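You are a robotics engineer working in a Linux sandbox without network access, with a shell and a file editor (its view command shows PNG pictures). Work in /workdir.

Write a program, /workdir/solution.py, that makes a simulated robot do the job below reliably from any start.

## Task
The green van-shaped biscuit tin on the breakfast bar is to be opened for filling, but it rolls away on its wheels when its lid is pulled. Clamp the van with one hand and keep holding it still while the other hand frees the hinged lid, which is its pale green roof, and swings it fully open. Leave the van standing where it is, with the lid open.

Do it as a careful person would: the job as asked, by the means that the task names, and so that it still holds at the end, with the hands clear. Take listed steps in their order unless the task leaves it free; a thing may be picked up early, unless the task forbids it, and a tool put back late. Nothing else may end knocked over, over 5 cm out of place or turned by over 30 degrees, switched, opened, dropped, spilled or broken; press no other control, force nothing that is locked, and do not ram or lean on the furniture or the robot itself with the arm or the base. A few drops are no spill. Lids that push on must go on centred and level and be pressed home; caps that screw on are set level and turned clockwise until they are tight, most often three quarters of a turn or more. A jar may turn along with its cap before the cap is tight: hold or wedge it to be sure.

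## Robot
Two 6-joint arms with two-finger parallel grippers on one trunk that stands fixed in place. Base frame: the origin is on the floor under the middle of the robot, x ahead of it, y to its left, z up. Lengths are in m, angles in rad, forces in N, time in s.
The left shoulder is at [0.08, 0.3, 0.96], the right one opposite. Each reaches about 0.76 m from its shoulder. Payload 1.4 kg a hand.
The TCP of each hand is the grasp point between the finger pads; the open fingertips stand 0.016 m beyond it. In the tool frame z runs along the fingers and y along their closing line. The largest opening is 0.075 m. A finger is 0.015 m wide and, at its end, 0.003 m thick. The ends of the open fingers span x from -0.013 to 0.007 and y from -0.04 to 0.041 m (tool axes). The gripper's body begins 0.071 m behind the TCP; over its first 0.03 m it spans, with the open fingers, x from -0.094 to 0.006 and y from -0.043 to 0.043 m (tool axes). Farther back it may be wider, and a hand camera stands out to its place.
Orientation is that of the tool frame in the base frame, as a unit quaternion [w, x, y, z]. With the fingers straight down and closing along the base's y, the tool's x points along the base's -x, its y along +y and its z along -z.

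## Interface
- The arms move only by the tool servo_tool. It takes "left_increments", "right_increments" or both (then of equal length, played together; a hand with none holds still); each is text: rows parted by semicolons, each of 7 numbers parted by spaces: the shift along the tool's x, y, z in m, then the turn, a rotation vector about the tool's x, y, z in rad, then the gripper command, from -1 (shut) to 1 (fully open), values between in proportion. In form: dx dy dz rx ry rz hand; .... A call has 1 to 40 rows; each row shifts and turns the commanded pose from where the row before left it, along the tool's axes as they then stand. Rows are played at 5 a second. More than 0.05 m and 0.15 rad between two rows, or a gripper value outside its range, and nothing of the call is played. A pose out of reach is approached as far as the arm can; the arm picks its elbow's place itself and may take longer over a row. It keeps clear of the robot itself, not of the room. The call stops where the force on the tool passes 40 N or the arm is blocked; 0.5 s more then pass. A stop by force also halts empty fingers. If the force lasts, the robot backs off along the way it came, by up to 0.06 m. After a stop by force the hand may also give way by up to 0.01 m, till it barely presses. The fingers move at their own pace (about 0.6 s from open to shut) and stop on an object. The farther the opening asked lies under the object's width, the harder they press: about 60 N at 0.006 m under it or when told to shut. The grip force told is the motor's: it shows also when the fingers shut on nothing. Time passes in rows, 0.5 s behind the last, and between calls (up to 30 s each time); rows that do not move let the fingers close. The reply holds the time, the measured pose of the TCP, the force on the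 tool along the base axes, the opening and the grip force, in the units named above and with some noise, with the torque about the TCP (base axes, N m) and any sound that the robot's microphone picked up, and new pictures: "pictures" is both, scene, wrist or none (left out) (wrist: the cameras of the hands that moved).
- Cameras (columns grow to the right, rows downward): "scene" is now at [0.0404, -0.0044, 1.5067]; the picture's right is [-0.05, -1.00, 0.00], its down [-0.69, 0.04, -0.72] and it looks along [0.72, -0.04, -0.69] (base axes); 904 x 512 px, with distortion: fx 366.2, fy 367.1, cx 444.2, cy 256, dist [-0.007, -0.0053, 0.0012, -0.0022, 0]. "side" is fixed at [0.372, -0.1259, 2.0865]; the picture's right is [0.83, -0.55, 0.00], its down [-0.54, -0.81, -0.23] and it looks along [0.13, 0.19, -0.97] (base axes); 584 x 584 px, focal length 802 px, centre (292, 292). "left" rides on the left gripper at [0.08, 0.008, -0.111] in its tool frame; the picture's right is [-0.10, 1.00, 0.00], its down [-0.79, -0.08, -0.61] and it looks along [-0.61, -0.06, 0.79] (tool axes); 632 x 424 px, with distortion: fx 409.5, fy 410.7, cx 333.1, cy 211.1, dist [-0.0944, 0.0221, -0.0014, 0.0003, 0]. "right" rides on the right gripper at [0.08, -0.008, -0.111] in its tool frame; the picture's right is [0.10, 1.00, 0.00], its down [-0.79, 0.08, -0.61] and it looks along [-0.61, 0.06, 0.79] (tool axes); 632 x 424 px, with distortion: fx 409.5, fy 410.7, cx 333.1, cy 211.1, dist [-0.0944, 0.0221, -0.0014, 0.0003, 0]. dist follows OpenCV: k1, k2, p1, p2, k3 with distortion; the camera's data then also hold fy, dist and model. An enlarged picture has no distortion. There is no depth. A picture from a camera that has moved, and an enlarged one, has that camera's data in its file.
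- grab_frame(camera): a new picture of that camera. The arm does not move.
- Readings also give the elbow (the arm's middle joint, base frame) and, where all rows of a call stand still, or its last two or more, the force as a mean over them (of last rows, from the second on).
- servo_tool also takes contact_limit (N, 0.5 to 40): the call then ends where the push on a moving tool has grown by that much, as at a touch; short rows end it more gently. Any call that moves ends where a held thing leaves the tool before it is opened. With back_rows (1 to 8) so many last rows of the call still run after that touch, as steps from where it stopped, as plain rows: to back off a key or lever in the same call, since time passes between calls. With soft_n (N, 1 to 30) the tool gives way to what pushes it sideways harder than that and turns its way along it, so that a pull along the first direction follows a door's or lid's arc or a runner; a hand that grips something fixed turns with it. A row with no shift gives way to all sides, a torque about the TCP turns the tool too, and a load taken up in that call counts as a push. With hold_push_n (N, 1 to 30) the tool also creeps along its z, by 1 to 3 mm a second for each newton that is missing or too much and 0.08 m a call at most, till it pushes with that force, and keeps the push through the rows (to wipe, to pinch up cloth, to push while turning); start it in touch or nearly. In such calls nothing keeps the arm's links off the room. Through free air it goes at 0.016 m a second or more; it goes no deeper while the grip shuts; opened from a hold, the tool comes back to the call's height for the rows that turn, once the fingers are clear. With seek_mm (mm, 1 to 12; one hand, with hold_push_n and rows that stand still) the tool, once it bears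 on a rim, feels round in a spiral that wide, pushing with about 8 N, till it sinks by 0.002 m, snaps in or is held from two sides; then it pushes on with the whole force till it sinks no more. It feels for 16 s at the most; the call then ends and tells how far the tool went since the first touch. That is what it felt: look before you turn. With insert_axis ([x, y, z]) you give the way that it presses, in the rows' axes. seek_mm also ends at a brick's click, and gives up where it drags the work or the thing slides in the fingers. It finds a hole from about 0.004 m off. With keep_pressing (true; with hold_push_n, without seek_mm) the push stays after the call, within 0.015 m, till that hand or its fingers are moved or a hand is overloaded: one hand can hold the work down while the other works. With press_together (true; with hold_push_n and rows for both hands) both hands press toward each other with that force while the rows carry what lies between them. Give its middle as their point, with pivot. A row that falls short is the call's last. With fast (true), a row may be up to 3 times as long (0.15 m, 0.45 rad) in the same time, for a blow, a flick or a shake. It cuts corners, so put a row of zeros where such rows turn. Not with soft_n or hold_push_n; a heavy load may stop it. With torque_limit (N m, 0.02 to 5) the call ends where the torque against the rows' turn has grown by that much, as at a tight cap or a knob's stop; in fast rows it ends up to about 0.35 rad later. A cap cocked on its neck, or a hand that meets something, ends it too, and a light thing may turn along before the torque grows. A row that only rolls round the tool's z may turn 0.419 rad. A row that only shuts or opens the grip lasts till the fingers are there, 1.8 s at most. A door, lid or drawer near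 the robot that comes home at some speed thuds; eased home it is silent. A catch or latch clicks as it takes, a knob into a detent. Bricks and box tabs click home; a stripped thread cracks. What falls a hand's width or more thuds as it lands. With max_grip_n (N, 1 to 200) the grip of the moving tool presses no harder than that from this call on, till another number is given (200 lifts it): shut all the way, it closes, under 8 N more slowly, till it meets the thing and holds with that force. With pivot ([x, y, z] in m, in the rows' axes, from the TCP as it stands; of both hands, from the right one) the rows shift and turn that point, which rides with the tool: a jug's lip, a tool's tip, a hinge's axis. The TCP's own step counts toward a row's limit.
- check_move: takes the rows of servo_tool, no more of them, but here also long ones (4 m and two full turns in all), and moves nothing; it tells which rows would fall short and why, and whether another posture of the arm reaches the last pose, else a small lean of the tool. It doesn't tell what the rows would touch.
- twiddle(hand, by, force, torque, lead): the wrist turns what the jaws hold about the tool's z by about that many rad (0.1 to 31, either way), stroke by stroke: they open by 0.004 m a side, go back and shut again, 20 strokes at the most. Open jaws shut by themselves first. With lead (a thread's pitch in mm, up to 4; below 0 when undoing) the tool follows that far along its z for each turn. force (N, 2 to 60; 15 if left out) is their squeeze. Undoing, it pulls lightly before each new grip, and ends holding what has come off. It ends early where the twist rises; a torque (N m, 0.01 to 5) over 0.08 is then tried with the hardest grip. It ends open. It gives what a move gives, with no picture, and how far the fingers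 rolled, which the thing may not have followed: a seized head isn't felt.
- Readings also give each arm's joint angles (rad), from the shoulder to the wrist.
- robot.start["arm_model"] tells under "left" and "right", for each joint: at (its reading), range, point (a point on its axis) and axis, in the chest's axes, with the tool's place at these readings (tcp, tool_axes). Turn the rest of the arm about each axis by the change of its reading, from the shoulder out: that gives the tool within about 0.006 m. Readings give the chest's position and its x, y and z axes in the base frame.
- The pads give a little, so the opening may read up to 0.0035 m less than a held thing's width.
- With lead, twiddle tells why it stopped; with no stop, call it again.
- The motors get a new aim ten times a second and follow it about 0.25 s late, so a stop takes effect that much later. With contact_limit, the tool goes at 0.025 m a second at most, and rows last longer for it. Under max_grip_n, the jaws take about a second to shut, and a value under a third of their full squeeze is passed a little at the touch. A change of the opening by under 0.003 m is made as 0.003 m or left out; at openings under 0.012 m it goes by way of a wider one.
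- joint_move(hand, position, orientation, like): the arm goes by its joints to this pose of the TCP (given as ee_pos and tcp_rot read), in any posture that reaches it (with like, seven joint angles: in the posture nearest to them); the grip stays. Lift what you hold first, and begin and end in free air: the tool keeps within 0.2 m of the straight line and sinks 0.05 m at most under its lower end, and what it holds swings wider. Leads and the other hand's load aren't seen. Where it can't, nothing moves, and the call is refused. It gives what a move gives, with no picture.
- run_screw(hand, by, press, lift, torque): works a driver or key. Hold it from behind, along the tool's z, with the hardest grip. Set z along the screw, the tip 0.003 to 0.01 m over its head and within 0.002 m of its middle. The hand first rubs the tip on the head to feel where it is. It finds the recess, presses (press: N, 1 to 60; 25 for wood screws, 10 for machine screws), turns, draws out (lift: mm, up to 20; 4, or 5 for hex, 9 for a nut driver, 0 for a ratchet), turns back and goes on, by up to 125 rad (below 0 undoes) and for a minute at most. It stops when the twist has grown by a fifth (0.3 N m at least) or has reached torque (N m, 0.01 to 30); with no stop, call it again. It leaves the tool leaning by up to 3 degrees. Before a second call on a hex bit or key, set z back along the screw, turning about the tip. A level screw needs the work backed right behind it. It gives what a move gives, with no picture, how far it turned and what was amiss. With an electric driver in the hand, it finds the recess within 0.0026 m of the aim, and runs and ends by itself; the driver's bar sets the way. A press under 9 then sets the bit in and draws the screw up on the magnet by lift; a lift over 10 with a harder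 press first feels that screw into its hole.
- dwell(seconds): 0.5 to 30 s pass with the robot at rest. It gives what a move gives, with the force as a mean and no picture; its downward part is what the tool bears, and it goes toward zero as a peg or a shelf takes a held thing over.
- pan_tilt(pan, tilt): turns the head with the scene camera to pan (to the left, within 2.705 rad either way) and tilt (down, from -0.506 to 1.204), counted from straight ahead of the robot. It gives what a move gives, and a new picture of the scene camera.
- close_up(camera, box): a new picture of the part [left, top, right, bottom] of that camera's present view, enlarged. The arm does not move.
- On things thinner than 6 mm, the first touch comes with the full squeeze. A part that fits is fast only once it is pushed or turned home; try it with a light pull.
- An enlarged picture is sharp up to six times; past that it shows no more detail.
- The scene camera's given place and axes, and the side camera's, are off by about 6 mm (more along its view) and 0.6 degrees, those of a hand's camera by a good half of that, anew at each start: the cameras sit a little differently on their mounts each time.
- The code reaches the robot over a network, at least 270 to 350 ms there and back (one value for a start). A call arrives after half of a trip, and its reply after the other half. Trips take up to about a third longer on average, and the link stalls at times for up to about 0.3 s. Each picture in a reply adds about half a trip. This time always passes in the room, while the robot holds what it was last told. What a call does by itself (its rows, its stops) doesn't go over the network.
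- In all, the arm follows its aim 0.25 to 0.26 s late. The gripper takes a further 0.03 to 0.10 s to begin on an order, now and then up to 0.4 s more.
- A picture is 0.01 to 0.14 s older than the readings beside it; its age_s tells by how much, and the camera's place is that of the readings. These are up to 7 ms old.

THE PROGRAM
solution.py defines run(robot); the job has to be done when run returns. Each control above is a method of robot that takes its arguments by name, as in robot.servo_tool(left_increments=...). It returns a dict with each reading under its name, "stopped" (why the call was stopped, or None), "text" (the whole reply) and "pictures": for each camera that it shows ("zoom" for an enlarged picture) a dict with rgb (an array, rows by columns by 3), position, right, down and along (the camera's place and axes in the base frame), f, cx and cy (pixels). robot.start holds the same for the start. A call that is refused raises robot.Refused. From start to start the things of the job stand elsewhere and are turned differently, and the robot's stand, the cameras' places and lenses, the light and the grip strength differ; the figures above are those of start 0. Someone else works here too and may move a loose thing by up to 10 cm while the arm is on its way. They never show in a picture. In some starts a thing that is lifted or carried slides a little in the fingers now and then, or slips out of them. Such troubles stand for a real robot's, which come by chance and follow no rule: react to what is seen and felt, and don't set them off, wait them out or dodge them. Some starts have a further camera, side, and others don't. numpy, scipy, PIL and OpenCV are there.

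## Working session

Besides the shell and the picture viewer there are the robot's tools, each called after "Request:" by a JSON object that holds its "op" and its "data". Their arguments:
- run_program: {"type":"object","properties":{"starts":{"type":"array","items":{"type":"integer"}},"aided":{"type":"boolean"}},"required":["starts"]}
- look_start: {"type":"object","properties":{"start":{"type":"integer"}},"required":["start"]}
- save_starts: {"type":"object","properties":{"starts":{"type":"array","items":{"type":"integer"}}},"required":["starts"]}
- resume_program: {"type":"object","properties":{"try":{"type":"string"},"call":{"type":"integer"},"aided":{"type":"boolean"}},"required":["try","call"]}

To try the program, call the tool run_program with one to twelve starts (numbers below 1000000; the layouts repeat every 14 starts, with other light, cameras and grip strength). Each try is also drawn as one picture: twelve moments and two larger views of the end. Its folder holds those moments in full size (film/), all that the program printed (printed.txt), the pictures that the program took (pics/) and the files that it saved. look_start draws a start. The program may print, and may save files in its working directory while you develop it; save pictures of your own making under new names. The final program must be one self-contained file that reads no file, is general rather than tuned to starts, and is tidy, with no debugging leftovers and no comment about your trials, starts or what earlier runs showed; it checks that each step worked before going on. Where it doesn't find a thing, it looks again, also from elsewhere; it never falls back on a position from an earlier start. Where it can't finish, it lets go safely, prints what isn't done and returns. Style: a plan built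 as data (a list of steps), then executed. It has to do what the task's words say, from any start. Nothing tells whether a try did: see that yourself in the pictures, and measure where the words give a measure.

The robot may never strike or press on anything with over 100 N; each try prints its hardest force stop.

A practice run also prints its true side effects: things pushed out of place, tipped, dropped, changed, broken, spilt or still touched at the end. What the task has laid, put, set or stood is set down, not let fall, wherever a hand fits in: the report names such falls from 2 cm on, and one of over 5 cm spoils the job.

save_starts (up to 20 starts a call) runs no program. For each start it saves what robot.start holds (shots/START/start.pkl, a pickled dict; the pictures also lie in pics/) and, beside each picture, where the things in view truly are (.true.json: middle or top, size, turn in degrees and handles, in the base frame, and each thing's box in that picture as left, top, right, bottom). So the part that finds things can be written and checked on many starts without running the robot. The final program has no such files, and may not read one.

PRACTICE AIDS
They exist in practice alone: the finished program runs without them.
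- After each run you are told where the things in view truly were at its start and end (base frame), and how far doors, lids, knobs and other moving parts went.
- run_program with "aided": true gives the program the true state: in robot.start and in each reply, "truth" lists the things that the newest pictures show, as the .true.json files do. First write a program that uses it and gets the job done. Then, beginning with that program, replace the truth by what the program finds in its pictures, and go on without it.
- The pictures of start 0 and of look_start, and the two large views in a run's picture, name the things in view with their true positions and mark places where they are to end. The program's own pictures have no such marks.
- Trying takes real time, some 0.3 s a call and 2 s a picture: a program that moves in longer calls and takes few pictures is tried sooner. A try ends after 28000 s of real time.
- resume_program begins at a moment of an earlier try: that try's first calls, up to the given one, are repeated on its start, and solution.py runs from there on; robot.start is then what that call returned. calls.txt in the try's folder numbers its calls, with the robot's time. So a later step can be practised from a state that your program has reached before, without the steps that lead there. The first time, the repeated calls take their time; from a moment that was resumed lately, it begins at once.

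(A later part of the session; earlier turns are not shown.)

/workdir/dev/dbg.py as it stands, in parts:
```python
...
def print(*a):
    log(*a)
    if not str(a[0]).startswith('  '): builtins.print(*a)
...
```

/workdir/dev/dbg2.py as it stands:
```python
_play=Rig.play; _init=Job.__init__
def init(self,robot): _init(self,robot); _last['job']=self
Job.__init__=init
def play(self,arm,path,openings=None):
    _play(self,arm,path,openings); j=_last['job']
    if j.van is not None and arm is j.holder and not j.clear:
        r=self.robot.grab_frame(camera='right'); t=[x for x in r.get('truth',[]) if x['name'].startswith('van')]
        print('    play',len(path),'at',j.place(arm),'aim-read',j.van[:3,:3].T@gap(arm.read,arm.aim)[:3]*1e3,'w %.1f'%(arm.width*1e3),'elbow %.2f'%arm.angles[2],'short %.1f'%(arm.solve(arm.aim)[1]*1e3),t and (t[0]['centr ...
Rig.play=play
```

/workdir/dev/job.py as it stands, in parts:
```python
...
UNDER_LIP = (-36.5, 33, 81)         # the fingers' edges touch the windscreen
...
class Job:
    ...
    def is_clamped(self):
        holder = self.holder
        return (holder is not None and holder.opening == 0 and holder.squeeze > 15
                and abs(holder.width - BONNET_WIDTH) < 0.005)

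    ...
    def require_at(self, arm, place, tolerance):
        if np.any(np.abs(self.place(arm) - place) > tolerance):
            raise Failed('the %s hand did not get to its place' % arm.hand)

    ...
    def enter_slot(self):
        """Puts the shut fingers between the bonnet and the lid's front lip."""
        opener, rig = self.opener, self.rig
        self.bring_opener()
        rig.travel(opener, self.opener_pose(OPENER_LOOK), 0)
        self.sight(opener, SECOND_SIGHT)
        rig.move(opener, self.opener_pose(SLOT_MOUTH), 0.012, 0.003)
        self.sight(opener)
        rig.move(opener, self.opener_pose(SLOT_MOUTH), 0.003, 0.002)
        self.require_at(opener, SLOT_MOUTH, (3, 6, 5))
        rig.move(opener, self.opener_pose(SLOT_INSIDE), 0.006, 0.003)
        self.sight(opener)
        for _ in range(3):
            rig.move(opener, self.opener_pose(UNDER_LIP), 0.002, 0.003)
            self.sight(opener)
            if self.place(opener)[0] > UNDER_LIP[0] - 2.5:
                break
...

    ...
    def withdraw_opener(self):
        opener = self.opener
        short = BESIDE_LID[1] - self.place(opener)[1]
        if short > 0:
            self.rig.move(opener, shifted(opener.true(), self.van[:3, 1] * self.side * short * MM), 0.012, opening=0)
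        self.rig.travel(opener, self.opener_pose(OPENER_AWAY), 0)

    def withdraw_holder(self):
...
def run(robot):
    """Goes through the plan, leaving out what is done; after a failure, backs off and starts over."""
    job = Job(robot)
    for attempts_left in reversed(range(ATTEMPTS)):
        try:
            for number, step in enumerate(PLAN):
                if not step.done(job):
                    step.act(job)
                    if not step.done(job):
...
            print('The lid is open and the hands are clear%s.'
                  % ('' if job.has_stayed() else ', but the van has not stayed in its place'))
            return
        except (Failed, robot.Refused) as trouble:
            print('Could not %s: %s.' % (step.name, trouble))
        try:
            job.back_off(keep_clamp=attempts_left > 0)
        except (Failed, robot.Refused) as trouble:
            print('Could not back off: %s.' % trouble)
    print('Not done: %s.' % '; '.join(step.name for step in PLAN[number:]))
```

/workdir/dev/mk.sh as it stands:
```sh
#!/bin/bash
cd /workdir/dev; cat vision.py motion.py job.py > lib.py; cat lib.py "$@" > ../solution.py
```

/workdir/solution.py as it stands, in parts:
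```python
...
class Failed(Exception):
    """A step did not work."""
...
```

```bash
cd /workdir/dev && cat job.py
```

```text
# ---------------------------------------------------------------- the job
# Places of the TCP in the van's frame, in mm; y counts toward the robot.

HOLDER_AWAY = (-150, 60, 150)
HOLDER_LOOK = (-140, 0, 90)
HOLDER_OVER = (-80, 0, 83)
HOLDER_GRIP = (-80, 0, 64)          # on the bonnet's sides, above the wings
# The holder's pitch and its skew to the van in degrees: the best first, the last reach farthest.
HOLDER_STYLES = [(30, 0), (26, 0), (22, 0), (22, 5), (22, 10), (22, 15), (22, 22)]
# The same for the look from above, in which front, flank and roof show together.
AWAY_STYLES = [(55, 30), (52, 40), (50, 50)]

OPENER_AWAY = (130, 150, 150)
OPENER_ABOVE = (70, 125, 165)       # with the fingers dipped, so that flank and roof show together
OPENER_LOOK = (-40, 92, 92)
SLOT_MOUTH = (-42, 60, 81)          # the slot lies between the bonnet and the lid's lip
SLOT_INSIDE = (-42, 33, 81)
UNDER_LIP = (-36.5, 33, 81)         # the fingers' edges touch the windscreen
OVER_RIM = (-37, 32, 108)
UNDER_LID = (-15, 30, 92)           # rides with the lid
BESIDE_LID = (-15, 100, 92)         # rides with the lid

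PRY_START, PRY_END = 0.021, 0.036   # openings at which the fingers fill the slot, and stop
BONNET_WIDTH = BONNET[1, 1] - BONNET[0, 1]
FREED = np.radians(3)
AJAR = np.radians(18)               # from here on the shut fingers fit under the lid from the side
OPEN_ENOUGH = FULLY_OPEN - np.radians(2)
HEAD_VIEWS = [(0.0, 0.8), (0.6, 0.8), (-0.6, 0.8), (0.0, 1.15), (0.0, 0.45)]


class Job:
    """What is known of the van, and the acts of the plan."""

    def __init__(self, robot):
        self.robot, self.rig = robot, Rig(robot)
        self.raised = False
        self.van = None                 # its frame
        self.seen = False               # whether van and lid are up to date
        self.lid = 0.0
        self.side = 1                   # the sign of the van's y toward the robot
        self.holder = self.opener = None
        self.stand = None               # where the van was clamped
        self.overswing = np.radians(2)  # how far past the stop the opener aims
        self.clear = True               # whether both hands are away from the van

    # ------------------------------------------------------------ poses

    def place(self, arm):
        """Where the arm's TCP is, in the terms of the places above."""
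        return apply(np.linalg.inv(self.van), arm.true()[:3, 3]) * [1, self.side, 1] / MM

    def at(self, turn, place, lid=0.0):
        return self.van @ lid_frame(lid) @ pose(turn, np.multiply(place, [1, self.side, 1]) * MM)

    def holder_pose(self, place, style):
        """Fingers toward the rear and down, closing across the van, the camera beneath."""
        pitch, skew = np.radians(style)
        return self.at(rot(-self.side * skew * EZ) @ axes([np.cos(pitch), 0, -np.sin(pitch)], -EZ), place)

    def holder_style(self, *places, styles=HOLDER_STYLES):
        for style in styles:
            if all(self.holder.reaches(self.holder_pose(place, style)) for place in places):
                return style
        raise Failed('the bonnet is out of reach')

    def holder_goal(self, place, styles=HOLDER_STYLES):
        return self.holder_pose(place, self.holder_style(place, styles=styles))

    def opener_pose(self, place, lid=0.0, dip=0.0):
        """Fingers across the van, their straight edge along the windscreen, closing upright."""
        return self.at(axes([0.09, -self.side, -dip], EX), place, lid)

    # ------------------------------------------------------------ looking

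    def picture(self, camera):
        return Picture(self.robot.grab_frame(camera=camera)['pictures'][camera])

    def inspect(self, van, view, camera):
        """Measures van and lid in an enlarged picture, if the van is about at this frame."""
        corners = view.pixels(view.camera, apply(van, VAN_ROOM))
        low, high = np.clip([corners.min(0), corners.max(0)], 0, view.size).astype(int).tolist()
        if min(high[0] - low[0], high[1] - low[1]) < 40:
            return False
        close = Picture(self.robot.close_up(camera=camera, box=low + high)['pictures']['zoom'])
        prior = np.linalg.inv(van) @ close.camera
        fit = close.fit(partial(body_marks, angle=self.lid), [prior], FROM_HEAD)
        lid = close.lid_angle(fit.camera) if fit.holds(0.5) else None
        if lid is None:
            return False
        fit = close.refine(partial(van_marks, angle=lid), fit.camera, prior, FROM_HEAD.spread, VAN_MIDDLE, (5, 3, 3))
        self.van, self.lid, self.seen = close.van(fit.camera), lid, True
        return True

    def look_with(self, camera):
        view = self.picture(camera)
        if self.van is not None and self.inspect(self.van, view, camera):
            return True
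        van = view.spot(self.lid, None if self.van is None else self.van[2, 3])
        return van is not None and self.inspect(van, view, camera)

    def look(self):
        """Finds van and lid afresh: from the head as it stands, turned, and from the side camera."""
        self.seen = False
        if self.look_with('scene'):
            return
        for pan, tilt in HEAD_VIEWS:
            self.robot.pan_tilt(pan=pan, tilt=tilt)
            if self.look_with('scene'):
                return
        self.robot.pan_tilt(pan=HEAD_VIEWS[0][0], tilt=HEAD_VIEWS[0][1])
        if not ('side' in self.robot.start['pictures'] and self.look_with('side')):
            raise Failed('the van is not to be seen')

    def sight(self, arm, search=NEXT_SIGHT):
        """Learns from the hand's camera where the hand is in relation to the van."""
        for _ in range(2):
            view = self.picture(arm.hand)
            view.hide_fingers(arm.mount, arm.width)
            prior = np.linalg.inv(self.van) @ arm.true() @ arm.mount
            fit = view.fit(partial(van_marks, angle=self.lid), [prior], search)
            seen = self.van @ fit.camera @ np.linalg.inv(arm.mount)
            if fit.holds(0.55) and np.linalg.norm(gap(arm.true(), seen)[:3]) < 0.75 * search.span:
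                arm.learn(seen)
                return
        raise Failed('the %s hand does not see the van where it was' % arm.hand)

    # ------------------------------------------------------------ checks

    def is_clamped(self):
        holder = self.holder
        return (holder is not None and holder.opening == 0 and holder.squeeze > 15
                and abs(holder.width - BONNET_WIDTH) < 0.005)

    def is_freed(self):
        return self.seen and self.lid > FREED

    def is_open(self):
        return self.seen and self.lid > OPEN_ENOUGH

    def has_stayed(self):
        return self.stand is None or np.linalg.norm(gap(self.stand, self.van)[:2]) < 0.03

    def require_clamp(self):
        if not self.is_clamped():
            raise Failed('the van has left the grip')

    def require_at(self, arm, place, tolerance):
        if np.any(np.abs(self.place(arm) - place) > tolerance):
            raise Failed('the %s hand did not get to its place' % arm.hand)

    # ------------------------------------------------------------ acts

    def raise_hands(self):
        """Up past the edge of the bar, then on with the fingers tipped forward, as the wrist needs."""
        for hand, arm in self.rig.arms.items():
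            if arm.mount is None:
                arm.find_mount(Picture(self.robot.start['pictures'][hand]))
            shoulder = arm.pivots[1]
            low = shifted(arm.aim, EZ * max(0.0, shoulder[2] + 0.04 - arm.aim[2, 3]))
            outward = unit((low[:3, 3] - shoulder) * [1, 1, 0])
            tip = max(0.0, 0.6 - np.arcsin(low[:3, 2] @ outward))
            high = nudged(low, np.r_[EZ * (shoulder[2] + 0.16 - low[2, 3]), tip * np.cross(outward, EZ)])
            self.rig.play(arm, line(arm.aim, low) + line(low, high), OPEN)
        self.raised = all(arm.read[2, 3] > arm.pivots[1][2] + 0.12 for arm in self.rig.arms.values())

    def find_van(self):
        """The hand on the side of the bonnet is to hold the van."""
        self.look()
        if self.holder is None:
            self.side = 1 if self.van[1, 0] > 0 else -1
            self.opener, self.holder = [self.rig.arms[hand] for hand in ('left', 'right')[::self.side]]

    def clamp_van(self):
        holder, rig = self.holder, self.rig
        for _ in range(3):
            before = self.van
            rig.travel(holder, self.holder_goal(HOLDER_AWAY, AWAY_STYLES), OPEN)
            self.look()
            if np.linalg.norm(gap(before, self.van)[:3]) < 0.015:
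                break
        self.sight(holder, FIRST_SIGHT)
        self.clear = False
        rig.move(holder, self.holder_goal(HOLDER_LOOK))
        self.sight(holder, SECOND_SIGHT)
        style = self.holder_style(HOLDER_OVER, HOLDER_GRIP)
        rig.move(holder, self.holder_pose(HOLDER_OVER, style), 0.01, 0.003)
        self.sight(holder)
        holder.lead[2] = 0.002          # rather too high at first than down on the wings
        rig.move(holder, self.holder_pose(HOLDER_GRIP, style), 0.003, 0.002)
        self.require_at(holder, HOLDER_GRIP, (5, 4, 5.5))
        rig.grip(holder, [0.069, 0.063, 0.058, 0.054, 0, 0])
        rig.relax(holder)
        self.look()
        self.stand = self.van

    def bring_opener(self):
        """Brings the shut fingers over the van's flank, where the hand's camera places them."""
        self.rig.travel(self.opener, self.opener_pose(OPENER_ABOVE, dip=0.55), 0)
        self.sight(self.opener, FIRST_SIGHT)

    def enter_slot(self):
        """Puts the shut fingers between the bonnet and the lid's front lip."""
        opener, rig = self.opener, self.rig
        self.bring_opener()
        rig.travel(opener, self.opener_pose(OPENER_LOOK), 0)
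        self.sight(opener, SECOND_SIGHT)
        rig.move(opener, self.opener_pose(SLOT_MOUTH), 0.012, 0.003)
        self.sight(opener)
        rig.move(opener, self.opener_pose(SLOT_MOUTH), 0.003, 0.002)
        self.require_at(opener, SLOT_MOUTH, (3, 6, 5))
        rig.move(opener, self.opener_pose(SLOT_INSIDE), 0.006, 0.003)
        self.sight(opener)
        for _ in range(3):
            rig.move(opener, self.opener_pose(UNDER_LIP), 0.002, 0.003)
            self.sight(opener)
            if self.place(opener)[0] > UNDER_LIP[0] - 2.5:
                break
        self.require_at(opener, UNDER_LIP, (3.5, 4, 7))

    def free_lid(self):
        """Spreading the fingers pushes lid and bonnet apart, so the van itself is not pulled."""
        opener = self.opener
        self.enter_slot()
        self.require_clamp()
        openings = np.repeat(np.arange(PRY_START - 0.006, PRY_END + 1e-4, 0.003), 2)
        path = [shifted(opener.aim, EZ * max(0.0, opening - PRY_START) / 2) for opening in openings]
        self.rig.play(opener, path, openings)
        self.look()

    def get_under_lid(self):
        """Brings the shut fingers under the lid; gives the angle at which they then stand."""
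        opener, rig = self.opener, self.rig
        if self.lid < AJAR or self.place(opener)[1] < SLOT_MOUTH[1]:
            if self.place(opener)[1] > SLOT_MOUTH[1]:
                self.enter_slot()
            rig.move(opener, self.opener_pose(OVER_RIM), 0.006, 0.004, opening=0)
            self.require_at(opener, OVER_RIM, (6, 6, 6))
            angle = np.radians(13)
        else:
            angle = self.lid - np.radians(7)
            self.bring_opener()
            rig.travel(opener, self.opener_pose(BESIDE_LID, angle), 0)
            rig.move(opener, self.opener_pose(BESIDE_LID, angle), within=0.004)
        rig.move(opener, self.opener_pose(UNDER_LID, angle), 0.008)
        return angle

    def swing_lid(self):
        """Leads the lid round its hinge and eases it onto its stop, then withdraws."""
        opener, rig = self.opener, self.rig
        first, last = self.get_under_lid(), FULLY_OPEN + self.overswing
        slow = max(first, FULLY_OPEN - np.radians(10))
        self.overswing += np.radians(3)
        opener.lead = np.zeros(6)
        for angles in (np.arange(first, slow, np.radians(4)), np.linspace(slow, last, 12)):
            self.require_clamp()
            rig.play(opener, [opener.as_read(self.opener_pose(UNDER_LID, angle)) for angle in angles])
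        rig.move(opener, self.opener_pose(UNDER_LID, slow), 0.008)
        self.withdraw_opener()
        self.look()

    def withdraw_opener(self):
        opener = self.opener
        short = BESIDE_LID[1] - self.place(opener)[1]
        if short > 0:
            self.rig.move(opener, shifted(opener.true(), self.van[:3, 1] * self.side * short * MM), 0.012, opening=0)
        self.rig.travel(opener, self.opener_pose(OPENER_AWAY), 0)

    def withdraw_holder(self):
        holder, rig = self.holder, self.rig
        if holder.opening < OPEN:
            rig.grip(holder, np.clip(holder.width + np.arange(-0.003, 0.02, 0.003), 0, OPEN).tolist() + [OPEN] * 2)
        if self.place(holder)[2] < HOLDER_OVER[2]:
            low = holder.true()
            rig.move(holder, nudged(low, np.r_[EZ * 0.04, -0.12 * low[:3, 1]]), 0.006)
        rig.move(holder, self.holder_goal(HOLDER_AWAY, AWAY_STYLES))
        self.clear = True

    def let_go(self):
        self.withdraw_holder()
        self.look()

    def back_off(self, keep_clamp):
        """After a failure: takes the hands out of harm's way, so that the van can be looked at."""
        self.seen = False
        if self.clear:
            return
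        self.withdraw_opener()
        if not (keep_clamp and self.is_clamped()):
            self.withdraw_holder()


# ---------------------------------------------------------------- the plan

Step = namedtuple('Step', 'name act done')

PLAN = [
    Step('raise the hands', Job.raise_hands, lambda job: job.raised),
    Step('find the van', Job.find_van, lambda job: job.seen),
    Step('clamp the van', Job.clamp_van, lambda job: job.is_clamped() or job.is_open()),
    Step('free the lid', Job.free_lid, Job.is_freed),
    Step('swing the lid open', Job.swing_lid, Job.is_open),
    Step('let go, with the lid open', Job.let_go, lambda job: job.clear and job.is_open()),
]
ATTEMPTS = 6


def run(robot):
    """Goes through the plan, leaving out what is done; after a failure, backs off and starts over."""
    job = Job(robot)
    for attempts_left in reversed(range(ATTEMPTS)):
        try:
            for number, step in enumerate(PLAN):
                if not step.done(job):
                    step.act(job)
                    if not step.done(job):
                        raise Failed('the check after it failed')
            print('The lid is open and the hands are clear%s.'
                  % ('' if job.has_stayed() else ', but the van has not stayed in its place'))
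            return
        except (Failed, robot.Refused) as trouble:
            print('Could not %s: %s.' % (step.name, trouble))
        try:
            job.back_off(keep_clamp=attempts_left > 0)
        except (Failed, robot.Refused) as trouble:
            print('Could not back off: %s.' % trouble)
    print('Not done: %s.' % '; '.join(step.name for step in PLAN[number:]))
```

```bash
cd /workdir/dev && cp job.py job_ctx3.py && python3 - <<'E'
s=open('job.py').read()
s=s.replace("self.require_at(opener, UNDER_LIP, (3.5, 4, 7))","self.require_at(opener, UNDER_LIP, (3.5, 4, 8))")
s=s.replace("raise Failed('the check after it failed')","raise Failed('pictures and readings do not show it done')")
old="""        self.withdraw_opener()
        if not (keep_clamp and self.is_clamped()):
            self.withdraw_holder()
"""
new="""        try:
            self.withdraw_opener()
        finally:
            if not (keep_clamp and self.is_clamped()):
                self.withdraw_holder()
"""
assert old in s
s=s.replace(old,new)
open('job.py','w').write(s)
E
./mk.sh && cd .. && wc -l solution.py && python3 -m pyflakes solution.py 2>&1 | head; python3 -c "import solution" && grep -n -i -E "truth|open\(|imwrite|dbg|debug|start[0-9]|pickle|\.save" solution.py; grep -n "print(" solution.py; awk 'length>120' solution.py
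python3 - <<'E'
import re
s=open('/workdir/solution.py').read()
names=set(re.findall(r'^([A-Z_][A-Z_0-9]*)\b',s,re.M))|set(re.findall(r'def (\w+)',s))|set(re.findall(r'self\.(\w+) =',s))
for n in sorted(names):
    c=len(re.findall(r'\b'+n+r'\b',s))
    if c<2: print('once',n)
E
grep -n "\.force" solution.py
```

```text
930 solution.py
python3.13: No module named pyflakes
739:    def is_open(self):
903:    Step('clamp the van', Job.clamp_van, lambda job: job.is_clamped() or job.is_open()),
906:    Step('let go, with the lid open', Job.let_go, lambda job: job.clear and job.is_open()),
921:            print('The lid is open and the hands are clear%s.'
925:            print('Could not %s: %s.' % (step.name, trouble))
929:            print('Could not back off: %s.' % trouble)
930:    print('Not done: %s.' % '; '.join(step.name for step in PLAN[number:]))
once force
once run
473:        self.force = np.array(reply[self.hand + '_contact_force'])
```

```bash
cd /workdir/dev && grep -n "force" dbg.py dbg2.py inj.py | head; sed -i "/self.force = np.array(reply\[self.hand + '_contact_force'\])/d" motion.py && ./mk.sh && cd .. && python3 -c "import solution" && md5sum solution.py && tail -32 solution.py
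```

```text
6cd30383610be8de8500df58ec01fc6a  solution.py

PLAN = [
    Step('raise the hands', Job.raise_hands, lambda job: job.raised),
    Step('find the van', Job.find_van, lambda job: job.seen),
    Step('clamp the van', Job.clamp_van, lambda job: job.is_clamped() or job.is_open()),
    Step('free the lid', Job.free_lid, Job.is_freed),
    Step('swing the lid open', Job.swing_lid, Job.is_open),
    Step('let go, with the lid open', Job.let_go, lambda job: job.clear and job.is_open()),
]
ATTEMPTS = 6


def run(robot):
    """Goes through the plan, leaving out what is done; after a failure, backs off and starts over."""
    job = Job(robot)
    for attempts_left in reversed(range(ATTEMPTS)):
        try:
            for number, step in enumerate(PLAN):
                if not step.done(job):
                    step.act(job)
                    if not step.done(job):
                        raise Failed('pictures and readings do not show it done')
            print('The lid is open and the hands are clear%s.'
                  % ('' if job.has_stayed() else ', but the van has not stayed in its place'))
            return
        except (Failed, robot.Refused) as trouble:
            print('Could not %s: %s.' % (step.name, trouble))
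        try:
            job.back_off(keep_clamp=attempts_left > 0)
        except (Failed, robot.Refused) as trouble:
            print('Could not back off: %s.' % trouble)
    print('Not done: %s.' % '; '.join(step.name for step in PLAN[number:]))
```

Request:
{"op": "run_program", "data": {"starts": [58,59,60,61,62,63,64,65,66,67,68,69]}}

```text
start 58: the program ran to its end; ended at 96 s after 52 calls; force stops 0; side effects: none; picture: runs/020_start58/film.png
truly, at the start (base frame, m): van-shaped biscuit tin middle [0.571, -0.044, 0.977], turned 75.0 degrees; biscuit tin lid middle [0.579, -0.011, 1.021], turned to -0.0 degrees (shut 0.0, open 110.0); ballpoint pen middle [0.399, -0.482, 0.924], turned -130.0 degrees; rear van wheels middle [0.587, 0.018, 0.941], turned to -0.0 degrees (shut 0.0, open 360.0)
truly, at the end (base frame, m): van-shaped biscuit tin middle [0.571, -0.042, 0.977], turned 75.0 degrees; biscuit tin lid middle [0.604, 0.081, 1.081], turned to 110.0 degrees (shut 0.0, open 110.0); front van wheels middle [0.553, -0.11, 0.941], turned to 4.1 degrees (shut 0.0, open 360.0); rear van wheels middle [0.588, 0.019, 0.941], turned to 4.7 degrees (shut 0.0, open 360.0); ballpoint pen middle [0.399, -0.482, 0.924], turned -130.0 degrees
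truly, parts that move: biscuit tin lid turns from 0 (shut) to 110 (open) degrees: -0 at the start, -0 to 110 on the way, 110 at the end; rear van wheels turns from 0 (shut) to 360 (open) degrees: -0 at the start, -0 to 4.7 on the way, 4.7 at the end; front van wheels turns from 0 (shut) to 360 (open) degrees: -0 at the start, -0 to 4.1 on the way, 4.1 at the end
The lid is open and the hands are clear.

start 59: the program ran to its end; ended at 105 s after 62 calls; force stops 0; side effects: none; picture: runs/020_start59/film.png
truly, at the start (base frame, m): van-shaped biscuit tin middle [0.504, 0.002, 0.977], turned 75.0 degrees; biscuit tin lid middle [0.512, 0.035, 1.021], turned to -0.0 degrees (shut 0.0, open 110.0); front van wheels middle [0.485, -0.066, 0.941], turned to -0.0 degrees (shut 0.0, open 360.0); rear van wheels middle [0.52, 0.064, 0.941], turned to -0.0 degrees (shut 0.0, open 360.0); left bar cupboard left door middle [0.395, 0.317, 0.491], turned to 0.0 degrees (shut 0.0, open 90.0); left bar cupboard right door middle [0.395, -0.069, 0.491], turned to 0.0 degrees (shut 0.0, open 90.0)
truly, at the end (base frame, m): van-shaped biscuit tin middle [0.505, 0.003, 0.977], turned 75.0 degrees; biscuit tin lid middle [0.538, 0.126, 1.081], turned to 110.0 degrees (shut 0.0, open 110.0); front van wheels middle [0.486, -0.065, 0.941], turned to 1.3 degrees (shut 0.0, open 360.0); rear van wheels middle [0.521, 0.064, 0.941], turned to 2.4 degrees (shut 0.0, open 360.0); ballpoint pen middle [0.449, -0.532, 0.924], turned -130.0 degrees
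truly, parts that move: biscuit tin lid turns from 0 (shut) to 110 (open) degrees: -0 at the start, -0 to 110 on the way, 110 at the end; front van wheels turns from 0 (shut) to 360 (open) degrees: -0 at the start, -0 to 1.3 on the way, 1.3 at the end; rear van wheels turns from 0 (shut) to 360 (open) degrees: -0 at the start, -0 to 2.4 on the way, 2.4 at the end; left bar cupboard left door turns from 0 (shut) to 90 (open) degrees: 0 at the start, 0 to 0 on the way, 0 at the end; left bar cupboard right door turns from 0 (shut) to 90 (open) degrees: 0 at the start, 0 to 0 on the way, 0 at the end
The lid is open and the hands are clear.

start 60: the program ran to its end; ended at 106 s after 59 calls; force stops 0; side effects: none; picture: runs/020_start60/film.png
truly, at the start (base frame, m): van-shaped biscuit tin middle [0.621, 0.017, 0.977], turned 75.0 degrees; biscuit tin lid middle [0.629, 0.05, 1.021], turned to -0.0 degrees (shut 0.0, open 110.0); front van wheels middle [0.602, -0.051, 0.941], turned to 0.0 degrees (shut 0.0, open 360.0); rear van wheels middle [0.637, 0.079, 0.941], turned to 0.0 degrees (shut 0.0, open 360.0); left bar cupboard left door middle [0.395, 0.267, 0.491], turned to 0.0 degrees (shut 0.0, open 90.0); left bar cupboard right door middle [0.395, -0.119, 0.491], turned to 0.0 degrees (shut 0.0, open 90.0)
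truly, at the end (base frame, m): van-shaped biscuit tin middle [0.622, 0.016, 0.977], turned 75.0 degrees; biscuit tin lid middle [0.656, 0.139, 1.081], turned to 110.0 degrees (shut 0.0, open 110.0); front van wheels middle [0.604, -0.052, 0.941], turned to 2.1 degrees (shut 0.0, open 360.0); rear van wheels middle [0.639, 0.078, 0.941], turned to -1.6 degrees (shut 0.0, open 360.0)
truly, parts that move: biscuit tin lid turns from 0 (shut) to 110 (open) degrees: -0 at the start, -0 to 110 on the way, 110 at the end; front van wheels turns from 0 (shut) to 360 (open) degrees: 0 at the start, 0 to 2.1 on the way, 2.1 at the end; rear van wheels turns from 0 (shut) to 360 (open) degrees: 0 at the start, -4.4 to 0.4 on the way, -1.6 at the end; left bar cupboard left door turns from 0 (shut) to 90 (open) degrees: 0 at the start, 0 to 0 on the way, 0 at the end; left bar cupboard right door turns from 0 (shut) to 90 (open) degrees: 0 at the start, 0 to 0 on the way, 0 at the end
The lid is open and the hands are clear.

start 61: the program ran to its end; ended at 94 s after 53 calls; force stops 0; side effects: none; picture: runs/020_start61/film.png
truly, at the start (base frame, m): van-shaped biscuit tin middle [0.482, -0.048, 0.977], turned 75.0 degrees; biscuit tin lid middle [0.49, -0.015, 1.021], turned to -0.0 degrees (shut 0.0, open 110.0); front van wheels middle [0.463, -0.116, 0.941], turned to -0.0 degrees (shut 0.0, open 360.0); rear van wheels middle [0.498, 0.014, 0.941], turned to -0.0 degrees (shut 0.0, open 360.0); left bar cupboard left door middle [0.445, 0.267, 0.491], turned to 0.0 degrees (shut 0.0, open 90.0)
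truly, at the end (base frame, m): van-shaped biscuit tin middle [0.481, -0.048, 0.977], turned 74.0 degrees; biscuit tin lid middle [0.515, 0.076, 1.081], turned to 110.0 degrees (shut 0.0, open 110.0); front van wheels middle [0.462, -0.115, 0.941], turned to -0.1 degrees (shut 0.0, open 360.0); rear van wheels middle [0.498, 0.014, 0.941], turned to 0.1 degrees (shut 0.0, open 360.0); ballpoint pen middle [0.499, -0.582, 0.924], turned -130.0 degrees
truly, parts that move: biscuit tin lid turns from 0 (shut) to 110 (open) degrees: -0 at the start, -0 to 110 on the way, 110 at the end; front van wheels turns from 0 (shut) to 360 (open) degrees: -0 at the start, -0.1 to 0.2 on the way, -0.1 at the end; rear van wheels turns from 0 (shut) to 360 (open) degrees: -0 at the start, -0 to 0.5 on the way, 0.1 at the end; left bar cupboard left door turns from 0 (shut) to 90 (open) degrees: 0 at the start, 0 to 0 on the way, 0 at the end
The lid is open and the hands are clear.

start 62: the program ran to its end; ended at 88 s after 49 calls; force stops 0; side effects: none; picture: runs/020_start62/film.png
truly, at the start (base frame, m): van-shaped biscuit tin middle [0.621, -0.02, 0.977], turned 75.0 degrees; biscuit tin lid middle [0.629, 0.013, 1.021], turned to -0.0 degrees (shut 0.0, open 110.0); ballpoint pen middle [0.449, -0.482, 0.924], turned -130.0 degrees; front van wheels middle [0.602, -0.088, 0.941], turned to -0.0 degrees (shut 0.0, open 360.0); left bar cupboard left door middle [0.395, 0.367, 0.491], turned to 0.0 degrees (shut 0.0, open 90.0); rear van wheels middle [0.637, 0.042, 0.941], turned to -0.0 degrees (shut 0.0, open 360.0); right bar cupboard left door middle [0.395, -0.405, 0.491], turned to 0.0 degrees (shut 0.0, open 90.0)
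truly, at the end (base frame, m): van-shaped biscuit tin middle [0.622, -0.019, 0.977], turned 75.0 degrees; biscuit tin lid middle [0.656, 0.105, 1.081], turned to 110.0 degrees (shut 0.0, open 110.0); front van wheels middle [0.603, -0.086, 0.941], turned to 4.0 degrees (shut 0.0, open 360.0); rear van wheels middle [0.639, 0.043, 0.941], turned to 3.4 degrees (shut 0.0, open 360.0); ballpoint pen middle [0.449, -0.482, 0.924], turned -130.0 degrees
truly, parts that move: biscuit tin lid turns from 0 (shut) to 110 (open) degrees: -0 at the start, -0 to 110 on the way, 110 at the end; front van wheels turns from 0 (shut) to 360 (open) degrees: -0 at the start, -0 to 4 on the way, 4 at the end; left bar cupboard left door turns from 0 (shut) to 90 (open) degrees: 0 at the start, 0 to 0 on the way, 0 at the end; rear van wheels turns from 0 (shut) to 360 (open) degrees: -0 at the start, -0 to 3.4 on the way, 3.4 at the end; right bar cupboard left door turns from 0 (shut) to 90 (open) degrees: 0 at the start, 0 to 0 on the way, 0 at the end
The lid is open and the hands are clear.

start 63: the program ran to its end; ended at 102 s after 56 calls; force stops 0; side effects: none; picture: runs/020_start63/film.png
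truly, at the start (base frame, m): van-shaped biscuit tin middle [0.631, 0.002, 0.977], turned 75.0 degrees; biscuit tin lid middle [0.639, 0.035, 1.021], turned to -0.0 degrees (shut 0.0, open 110.0); ballpoint pen middle [0.399, -0.532, 0.924], turned -130.0 degrees; rear van wheels middle [0.647, 0.064, 0.941], turned to 0.0 degrees (shut 0.0, open 360.0)
truly, at the end (base frame, m): van-shaped biscuit tin middle [0.63, 0.003, 0.977], turned 75.0 degrees; biscuit tin lid middle [0.663, 0.127, 1.081], turned to 110.0 degrees (shut 0.0, open 110.0); front van wheels middle [0.612, -0.064, 0.941], turned to 5.6 degrees (shut 0.0, open 360.0); rear van wheels middle [0.647, 0.065, 0.941], turned to 8.4 degrees (shut 0.0, open 360.0)
truly, parts that move: biscuit tin lid turns from 0 (shut) to 110 (open) degrees: -0 at the start, -0 to 110 on the way, 110 at the end; rear van wheels turns from 0 (shut) to 360 (open) degrees: 0 at the start, 0 to 8.6 on the way, 8.4 at the end; front van wheels turns from 0 (shut) to 360 (open) degrees: 0 at the start, 0 to 5.8 on the way, 5.6 at the end
The lid is open and the hands are clear.

start 64: the program ran to its end; ended at 95 s after 53 calls; force stops 0; side effects: none; picture: runs/020_start64/film.png
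truly, at the start (base frame, m): van-shaped biscuit tin middle [0.571, -0.032, 0.977], turned 75.0 degrees; biscuit tin lid middle [0.579, 0.001, 1.021], turned to -0.0 degrees (shut 0.0, open 110.0); ballpoint pen middle [0.399, -0.682, 0.924], turned -130.0 degrees; rear van wheels middle [0.587, 0.03, 0.941], turned to 0.0 degrees (shut 0.0, open 360.0)
truly, at the end (base frame, m): van-shaped biscuit tin middle [0.571, -0.03, 0.977], turned 75.0 degrees; biscuit tin lid middle [0.604, 0.093, 1.081], turned to 110.0 degrees (shut 0.0, open 110.0); front van wheels middle [0.552, -0.098, 0.941], turned to 4.7 degrees (shut 0.0, open 360.0); rear van wheels middle [0.588, 0.031, 0.941], turned to 4.3 degrees (shut 0.0, open 360.0)
truly, parts that move: biscuit tin lid turns from 0 (shut) to 110 (open) degrees: -0 at the start, -0 to 110 on the way, 110 at the end; rear van wheels turns from 0 (shut) to 360 (open) degrees: 0 at the start, 0 to 4.3 on the way, 4.3 at the end; front van wheels turns from 0 (shut) to 360 (open) degrees: 0 at the start, 0 to 4.7 on the way, 4.7 at the end
The lid is open and the hands are clear.

start 65: the program ran to its end; ended at 98 s after 53 calls; force stops 0; side effects: none; picture: runs/020_start65/film.png
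truly, at the start (base frame, m): van-shaped biscuit tin middle [0.571, -0.049, 0.977], turned 75.0 degrees; biscuit tin lid middle [0.579, -0.016, 1.021], turned to -0.0 degrees (shut 0.0, open 110.0); ballpoint pen middle [0.399, -0.782, 0.924], turned -130.0 degrees; rear van wheels middle [0.587, 0.013, 0.941], turned to 0.0 degrees (shut 0.0, open 360.0)
truly, at the end (base frame, m): van-shaped biscuit tin middle [0.57, -0.047, 0.977], turned 74.0 degrees; biscuit tin lid middle [0.604, 0.076, 1.081], turned to 110.0 degrees (shut 0.0, open 110.0); front van wheels middle [0.551, -0.115, 0.941], turned to 3.2 degrees (shut 0.0, open 360.0); rear van wheels middle [0.587, 0.014, 0.941], turned to 3.8 degrees (shut 0.0, open 360.0)
truly, parts that move: biscuit tin lid turns from 0 (shut) to 110 (open) degrees: -0 at the start, -0 to 110 on the way, 110 at the end; rear van wheels turns from 0 (shut) to 360 (open) degrees: 0 at the start, 0 to 3.8 on the way, 3.8 at the end; front van wheels turns from 0 (shut) to 360 (open) degrees: 0 at the start, 0 to 3.2 on the way, 3.2 at the end
The lid is open and the hands are clear.

start 66: the program ran to its end; ended at 90 s after 50 calls; force stops 0; side effects: none; picture: runs/020_start66/film.png
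truly, at the start (base frame, m): van-shaped biscuit tin middle [0.553, 0.002, 0.977], turned 75.0 degrees; biscuit tin lid middle [0.561, 0.035, 1.021], turned to -0.0 degrees (shut 0.0, open 110.0); front van wheels middle [0.534, -0.066, 0.941], turned to 0.0 degrees (shut 0.0, open 360.0); rear van wheels middle [0.569, 0.064, 0.941], turned to 0.0 degrees (shut 0.0, open 360.0); left bar cupboard left door middle [0.395, 0.317, 0.491], turned to 0.0 degrees (shut 0.0, open 90.0); left bar cupboard right door middle [0.395, -0.069, 0.491], turned to 0.0 degrees (shut 0.0, open 90.0)
truly, at the end (base frame, m): van-shaped biscuit tin middle [0.553, 0.003, 0.977], turned 75.0 degrees; biscuit tin lid middle [0.586, 0.126, 1.081], turned to 110.0 degrees (shut 0.0, open 110.0); front van wheels middle [0.535, -0.065, 0.941], turned to 3.1 degrees (shut 0.0, open 360.0); rear van wheels middle [0.569, 0.065, 0.941], turned to 3.3 degrees (shut 0.0, open 360.0)
truly, parts that move: biscuit tin lid turns from 0 (shut) to 110 (open) degrees: -0 at the start, -0 to 110 on the way, 110 at the end; front van wheels turns from 0 (shut) to 360 (open) degrees: 0 at the start, 0 to 3.6 on the way, 3.1 at the end; rear van wheels turns from 0 (shut) to 360 (open) degrees: 0 at the start, 0 to 3.4 on the way, 3.3 at the end; left bar cupboard left door turns from 0 (shut) to 90 (open) degrees: 0 at the start, 0 to 0 on the way, 0 at the end; left bar cupboard right door turns from 0 (shut) to 90 (open) degrees: 0 at the start, 0 to 0 on the way, 0 at the end
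The lid is open and the hands are clear.

start 67: the program ran to its end; ended at 95 s after 54 calls; force stops 0; side effects: none; picture: runs/020_start67/film.png
truly, at the start (base frame, m): van-shaped biscuit tin middle [0.547, 0.002, 0.977], turned 75.0 degrees; biscuit tin lid middle [0.555, 0.035, 1.021], turned to -0.0 degrees (shut 0.0, open 110.0); front van wheels middle [0.528, -0.066, 0.941], turned to -0.0 degrees (shut 0.0, open 360.0); rear van wheels middle [0.563, 0.064, 0.941], turned to -0.0 degrees (shut 0.0, open 360.0); left bar cupboard left door middle [0.395, 0.317, 0.491], turned to 0.0 degrees (shut 0.0, open 90.0); left bar cupboard right door middle [0.395, -0.069, 0.491], turned to 0.0 degrees (shut 0.0, open 90.0)
truly, at the end (base frame, m): van-shaped biscuit tin middle [0.546, 0.004, 0.977], turned 74.0 degrees; biscuit tin lid middle [0.581, 0.127, 1.081], turned to 110.0 degrees (shut 0.0, open 110.0); front van wheels middle [0.527, -0.063, 0.941], turned to 3.3 degrees (shut 0.0, open 360.0); rear van wheels middle [0.563, 0.066, 0.941], turned to 5.2 degrees (shut 0.0, open 360.0); ballpoint pen middle [0.449, -0.532, 0.924], turned -130.0 degrees
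truly, parts that move: biscuit tin lid turns from 0 (shut) to 110 (open) degrees: -0 at the start, -0 to 110 on the way, 110 at the end; front van wheels turns from 0 (shut) to 360 (open) degrees: -0 at the start, -0 to 3.3 on the way, 3.3 at the end; rear van wheels turns from 0 (shut) to 360 (open) degrees: -0 at the start, -0 to 5.2 on the way, 5.2 at the end; left bar cupboard left door turns from 0 (shut) to 90 (open) degrees: 0 at the start, 0 to 0 on the way, 0 at the end; left bar cupboard right door turns from 0 (shut) to 90 (open) degrees: 0 at the start, 0 to 0 on the way, 0 at the end
The lid is open and the hands are clear.

start 68: the program ran to its end; ended at 105 s after 59 calls; force stops 0; side effects: none; picture: runs/020_start68/film.png
truly, at the start (base frame, m): van-shaped biscuit tin middle [0.621, -0.073, 0.977], turned 75.0 degrees; biscuit tin lid middle [0.629, -0.04, 1.021], turned to -0.0 degrees (shut 0.0, open 110.0); front van wheels middle [0.602, -0.141, 0.941], turned to -0.0 degrees (shut 0.0, open 360.0); rear van wheels middle [0.637, -0.011, 0.941], turned to -0.0 degrees (shut 0.0, open 360.0); left bar cupboard left door middle [0.395, 0.367, 0.491], turned to 0.0 degrees (shut 0.0, open 90.0); right bar cupboard left door middle [0.395, -0.405, 0.491], turned to 0.0 degrees (shut 0.0, open 90.0)
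truly, at the end (base frame, m): van-shaped biscuit tin middle [0.621, -0.069, 0.977], turned 75.0 degrees; biscuit tin lid middle [0.655, 0.055, 1.081], turned to 110.0 degrees (shut 0.0, open 110.0); front van wheels middle [0.602, -0.136, 0.941], turned to 11.7 degrees (shut 0.0, open 360.0); rear van wheels middle [0.638, -0.007, 0.941], turned to 12.4 degrees (shut 0.0, open 360.0); ballpoint pen middle [0.449, -0.482, 0.924], turned -130.0 degrees
truly, parts that move: biscuit tin lid turns from 0 (shut) to 110 (open) degrees: -0 at the start, -0 to 110 on the way, 110 at the end; front van wheels turns from 0 (shut) to 360 (open) degrees: -0 at the start, -0 to 11.7 on the way, 11.7 at the end; rear van wheels turns from 0 (shut) to 360 (open) degrees: -0 at the start, -0 to 12.4 on the way, 12.4 at the end; left bar cupboard left door turns from 0 (shut) to 90 (open) degrees: 0 at the start, 0 to 0 on the way, 0 at the end; right bar cupboard left door turns from 0 (shut) to 90 (open) degrees: 0 at the start, 0 to 0 on the way, 0 at the end
The lid is open and the hands are clear.

start 69: the program ran to its end; ended at 96 s after 52 calls; force stops 0; side effects: none; picture: runs/020_start69/film.png
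truly, at the start (base frame, m): van-shaped biscuit tin middle [0.578, 0.002, 0.977], turned 75.0 degrees; biscuit tin lid middle [0.586, 0.035, 1.021], turned to -0.0 degrees (shut 0.0, open 110.0); front van wheels middle [0.559, -0.066, 0.941], turned to 0.0 degrees (shut 0.0, open 360.0); rear van wheels middle [0.594, 0.064, 0.941], turned to 0.0 degrees (shut 0.0, open 360.0); left bar cupboard left door middle [0.395, 0.317, 0.491], turned to 0.0 degrees (shut 0.0, open 90.0); left bar cupboard right door middle [0.395, -0.069, 0.491], turned to 0.0 degrees (shut 0.0, open 90.0)
truly, at the end (base frame, m): van-shaped biscuit tin middle [0.578, 0.003, 0.977], turned 75.0 degrees; biscuit tin lid middle [0.612, 0.127, 1.081], turned to 110.0 degrees (shut 0.0, open 110.0); front van wheels middle [0.56, -0.064, 0.941], turned to 3.5 degrees (shut 0.0, open 360.0); rear van wheels middle [0.595, 0.065, 0.941], turned to 3.0 degrees (shut 0.0, open 360.0); ballpoint pen middle [0.449, -0.532, 0.924], turned -130.0 degrees
truly, parts that move: biscuit tin lid turns from 0 (shut) to 110 (open) degrees: -0 at the start, -0 to 110 on the way, 110 at the end; front van wheels turns from 0 (shut) to 360 (open) degrees: 0 at the start, 0 to 3.5 on the way, 3.5 at the end; rear van wheels turns from 0 (shut) to 360 (open) degrees: 0 at the start, 0 to 3 on the way, 3 at the end; left bar cupboard left door turns from 0 (shut) to 90 (open) degrees: 0 at the start, 0 to 0 on the way, 0 at the end; left bar cupboard right door turns from 0 (shut) to 90 (open) degrees: 0 at the start, 0 to 0 on the way, 0 at the end
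The lid is open and the hands are clear.
```

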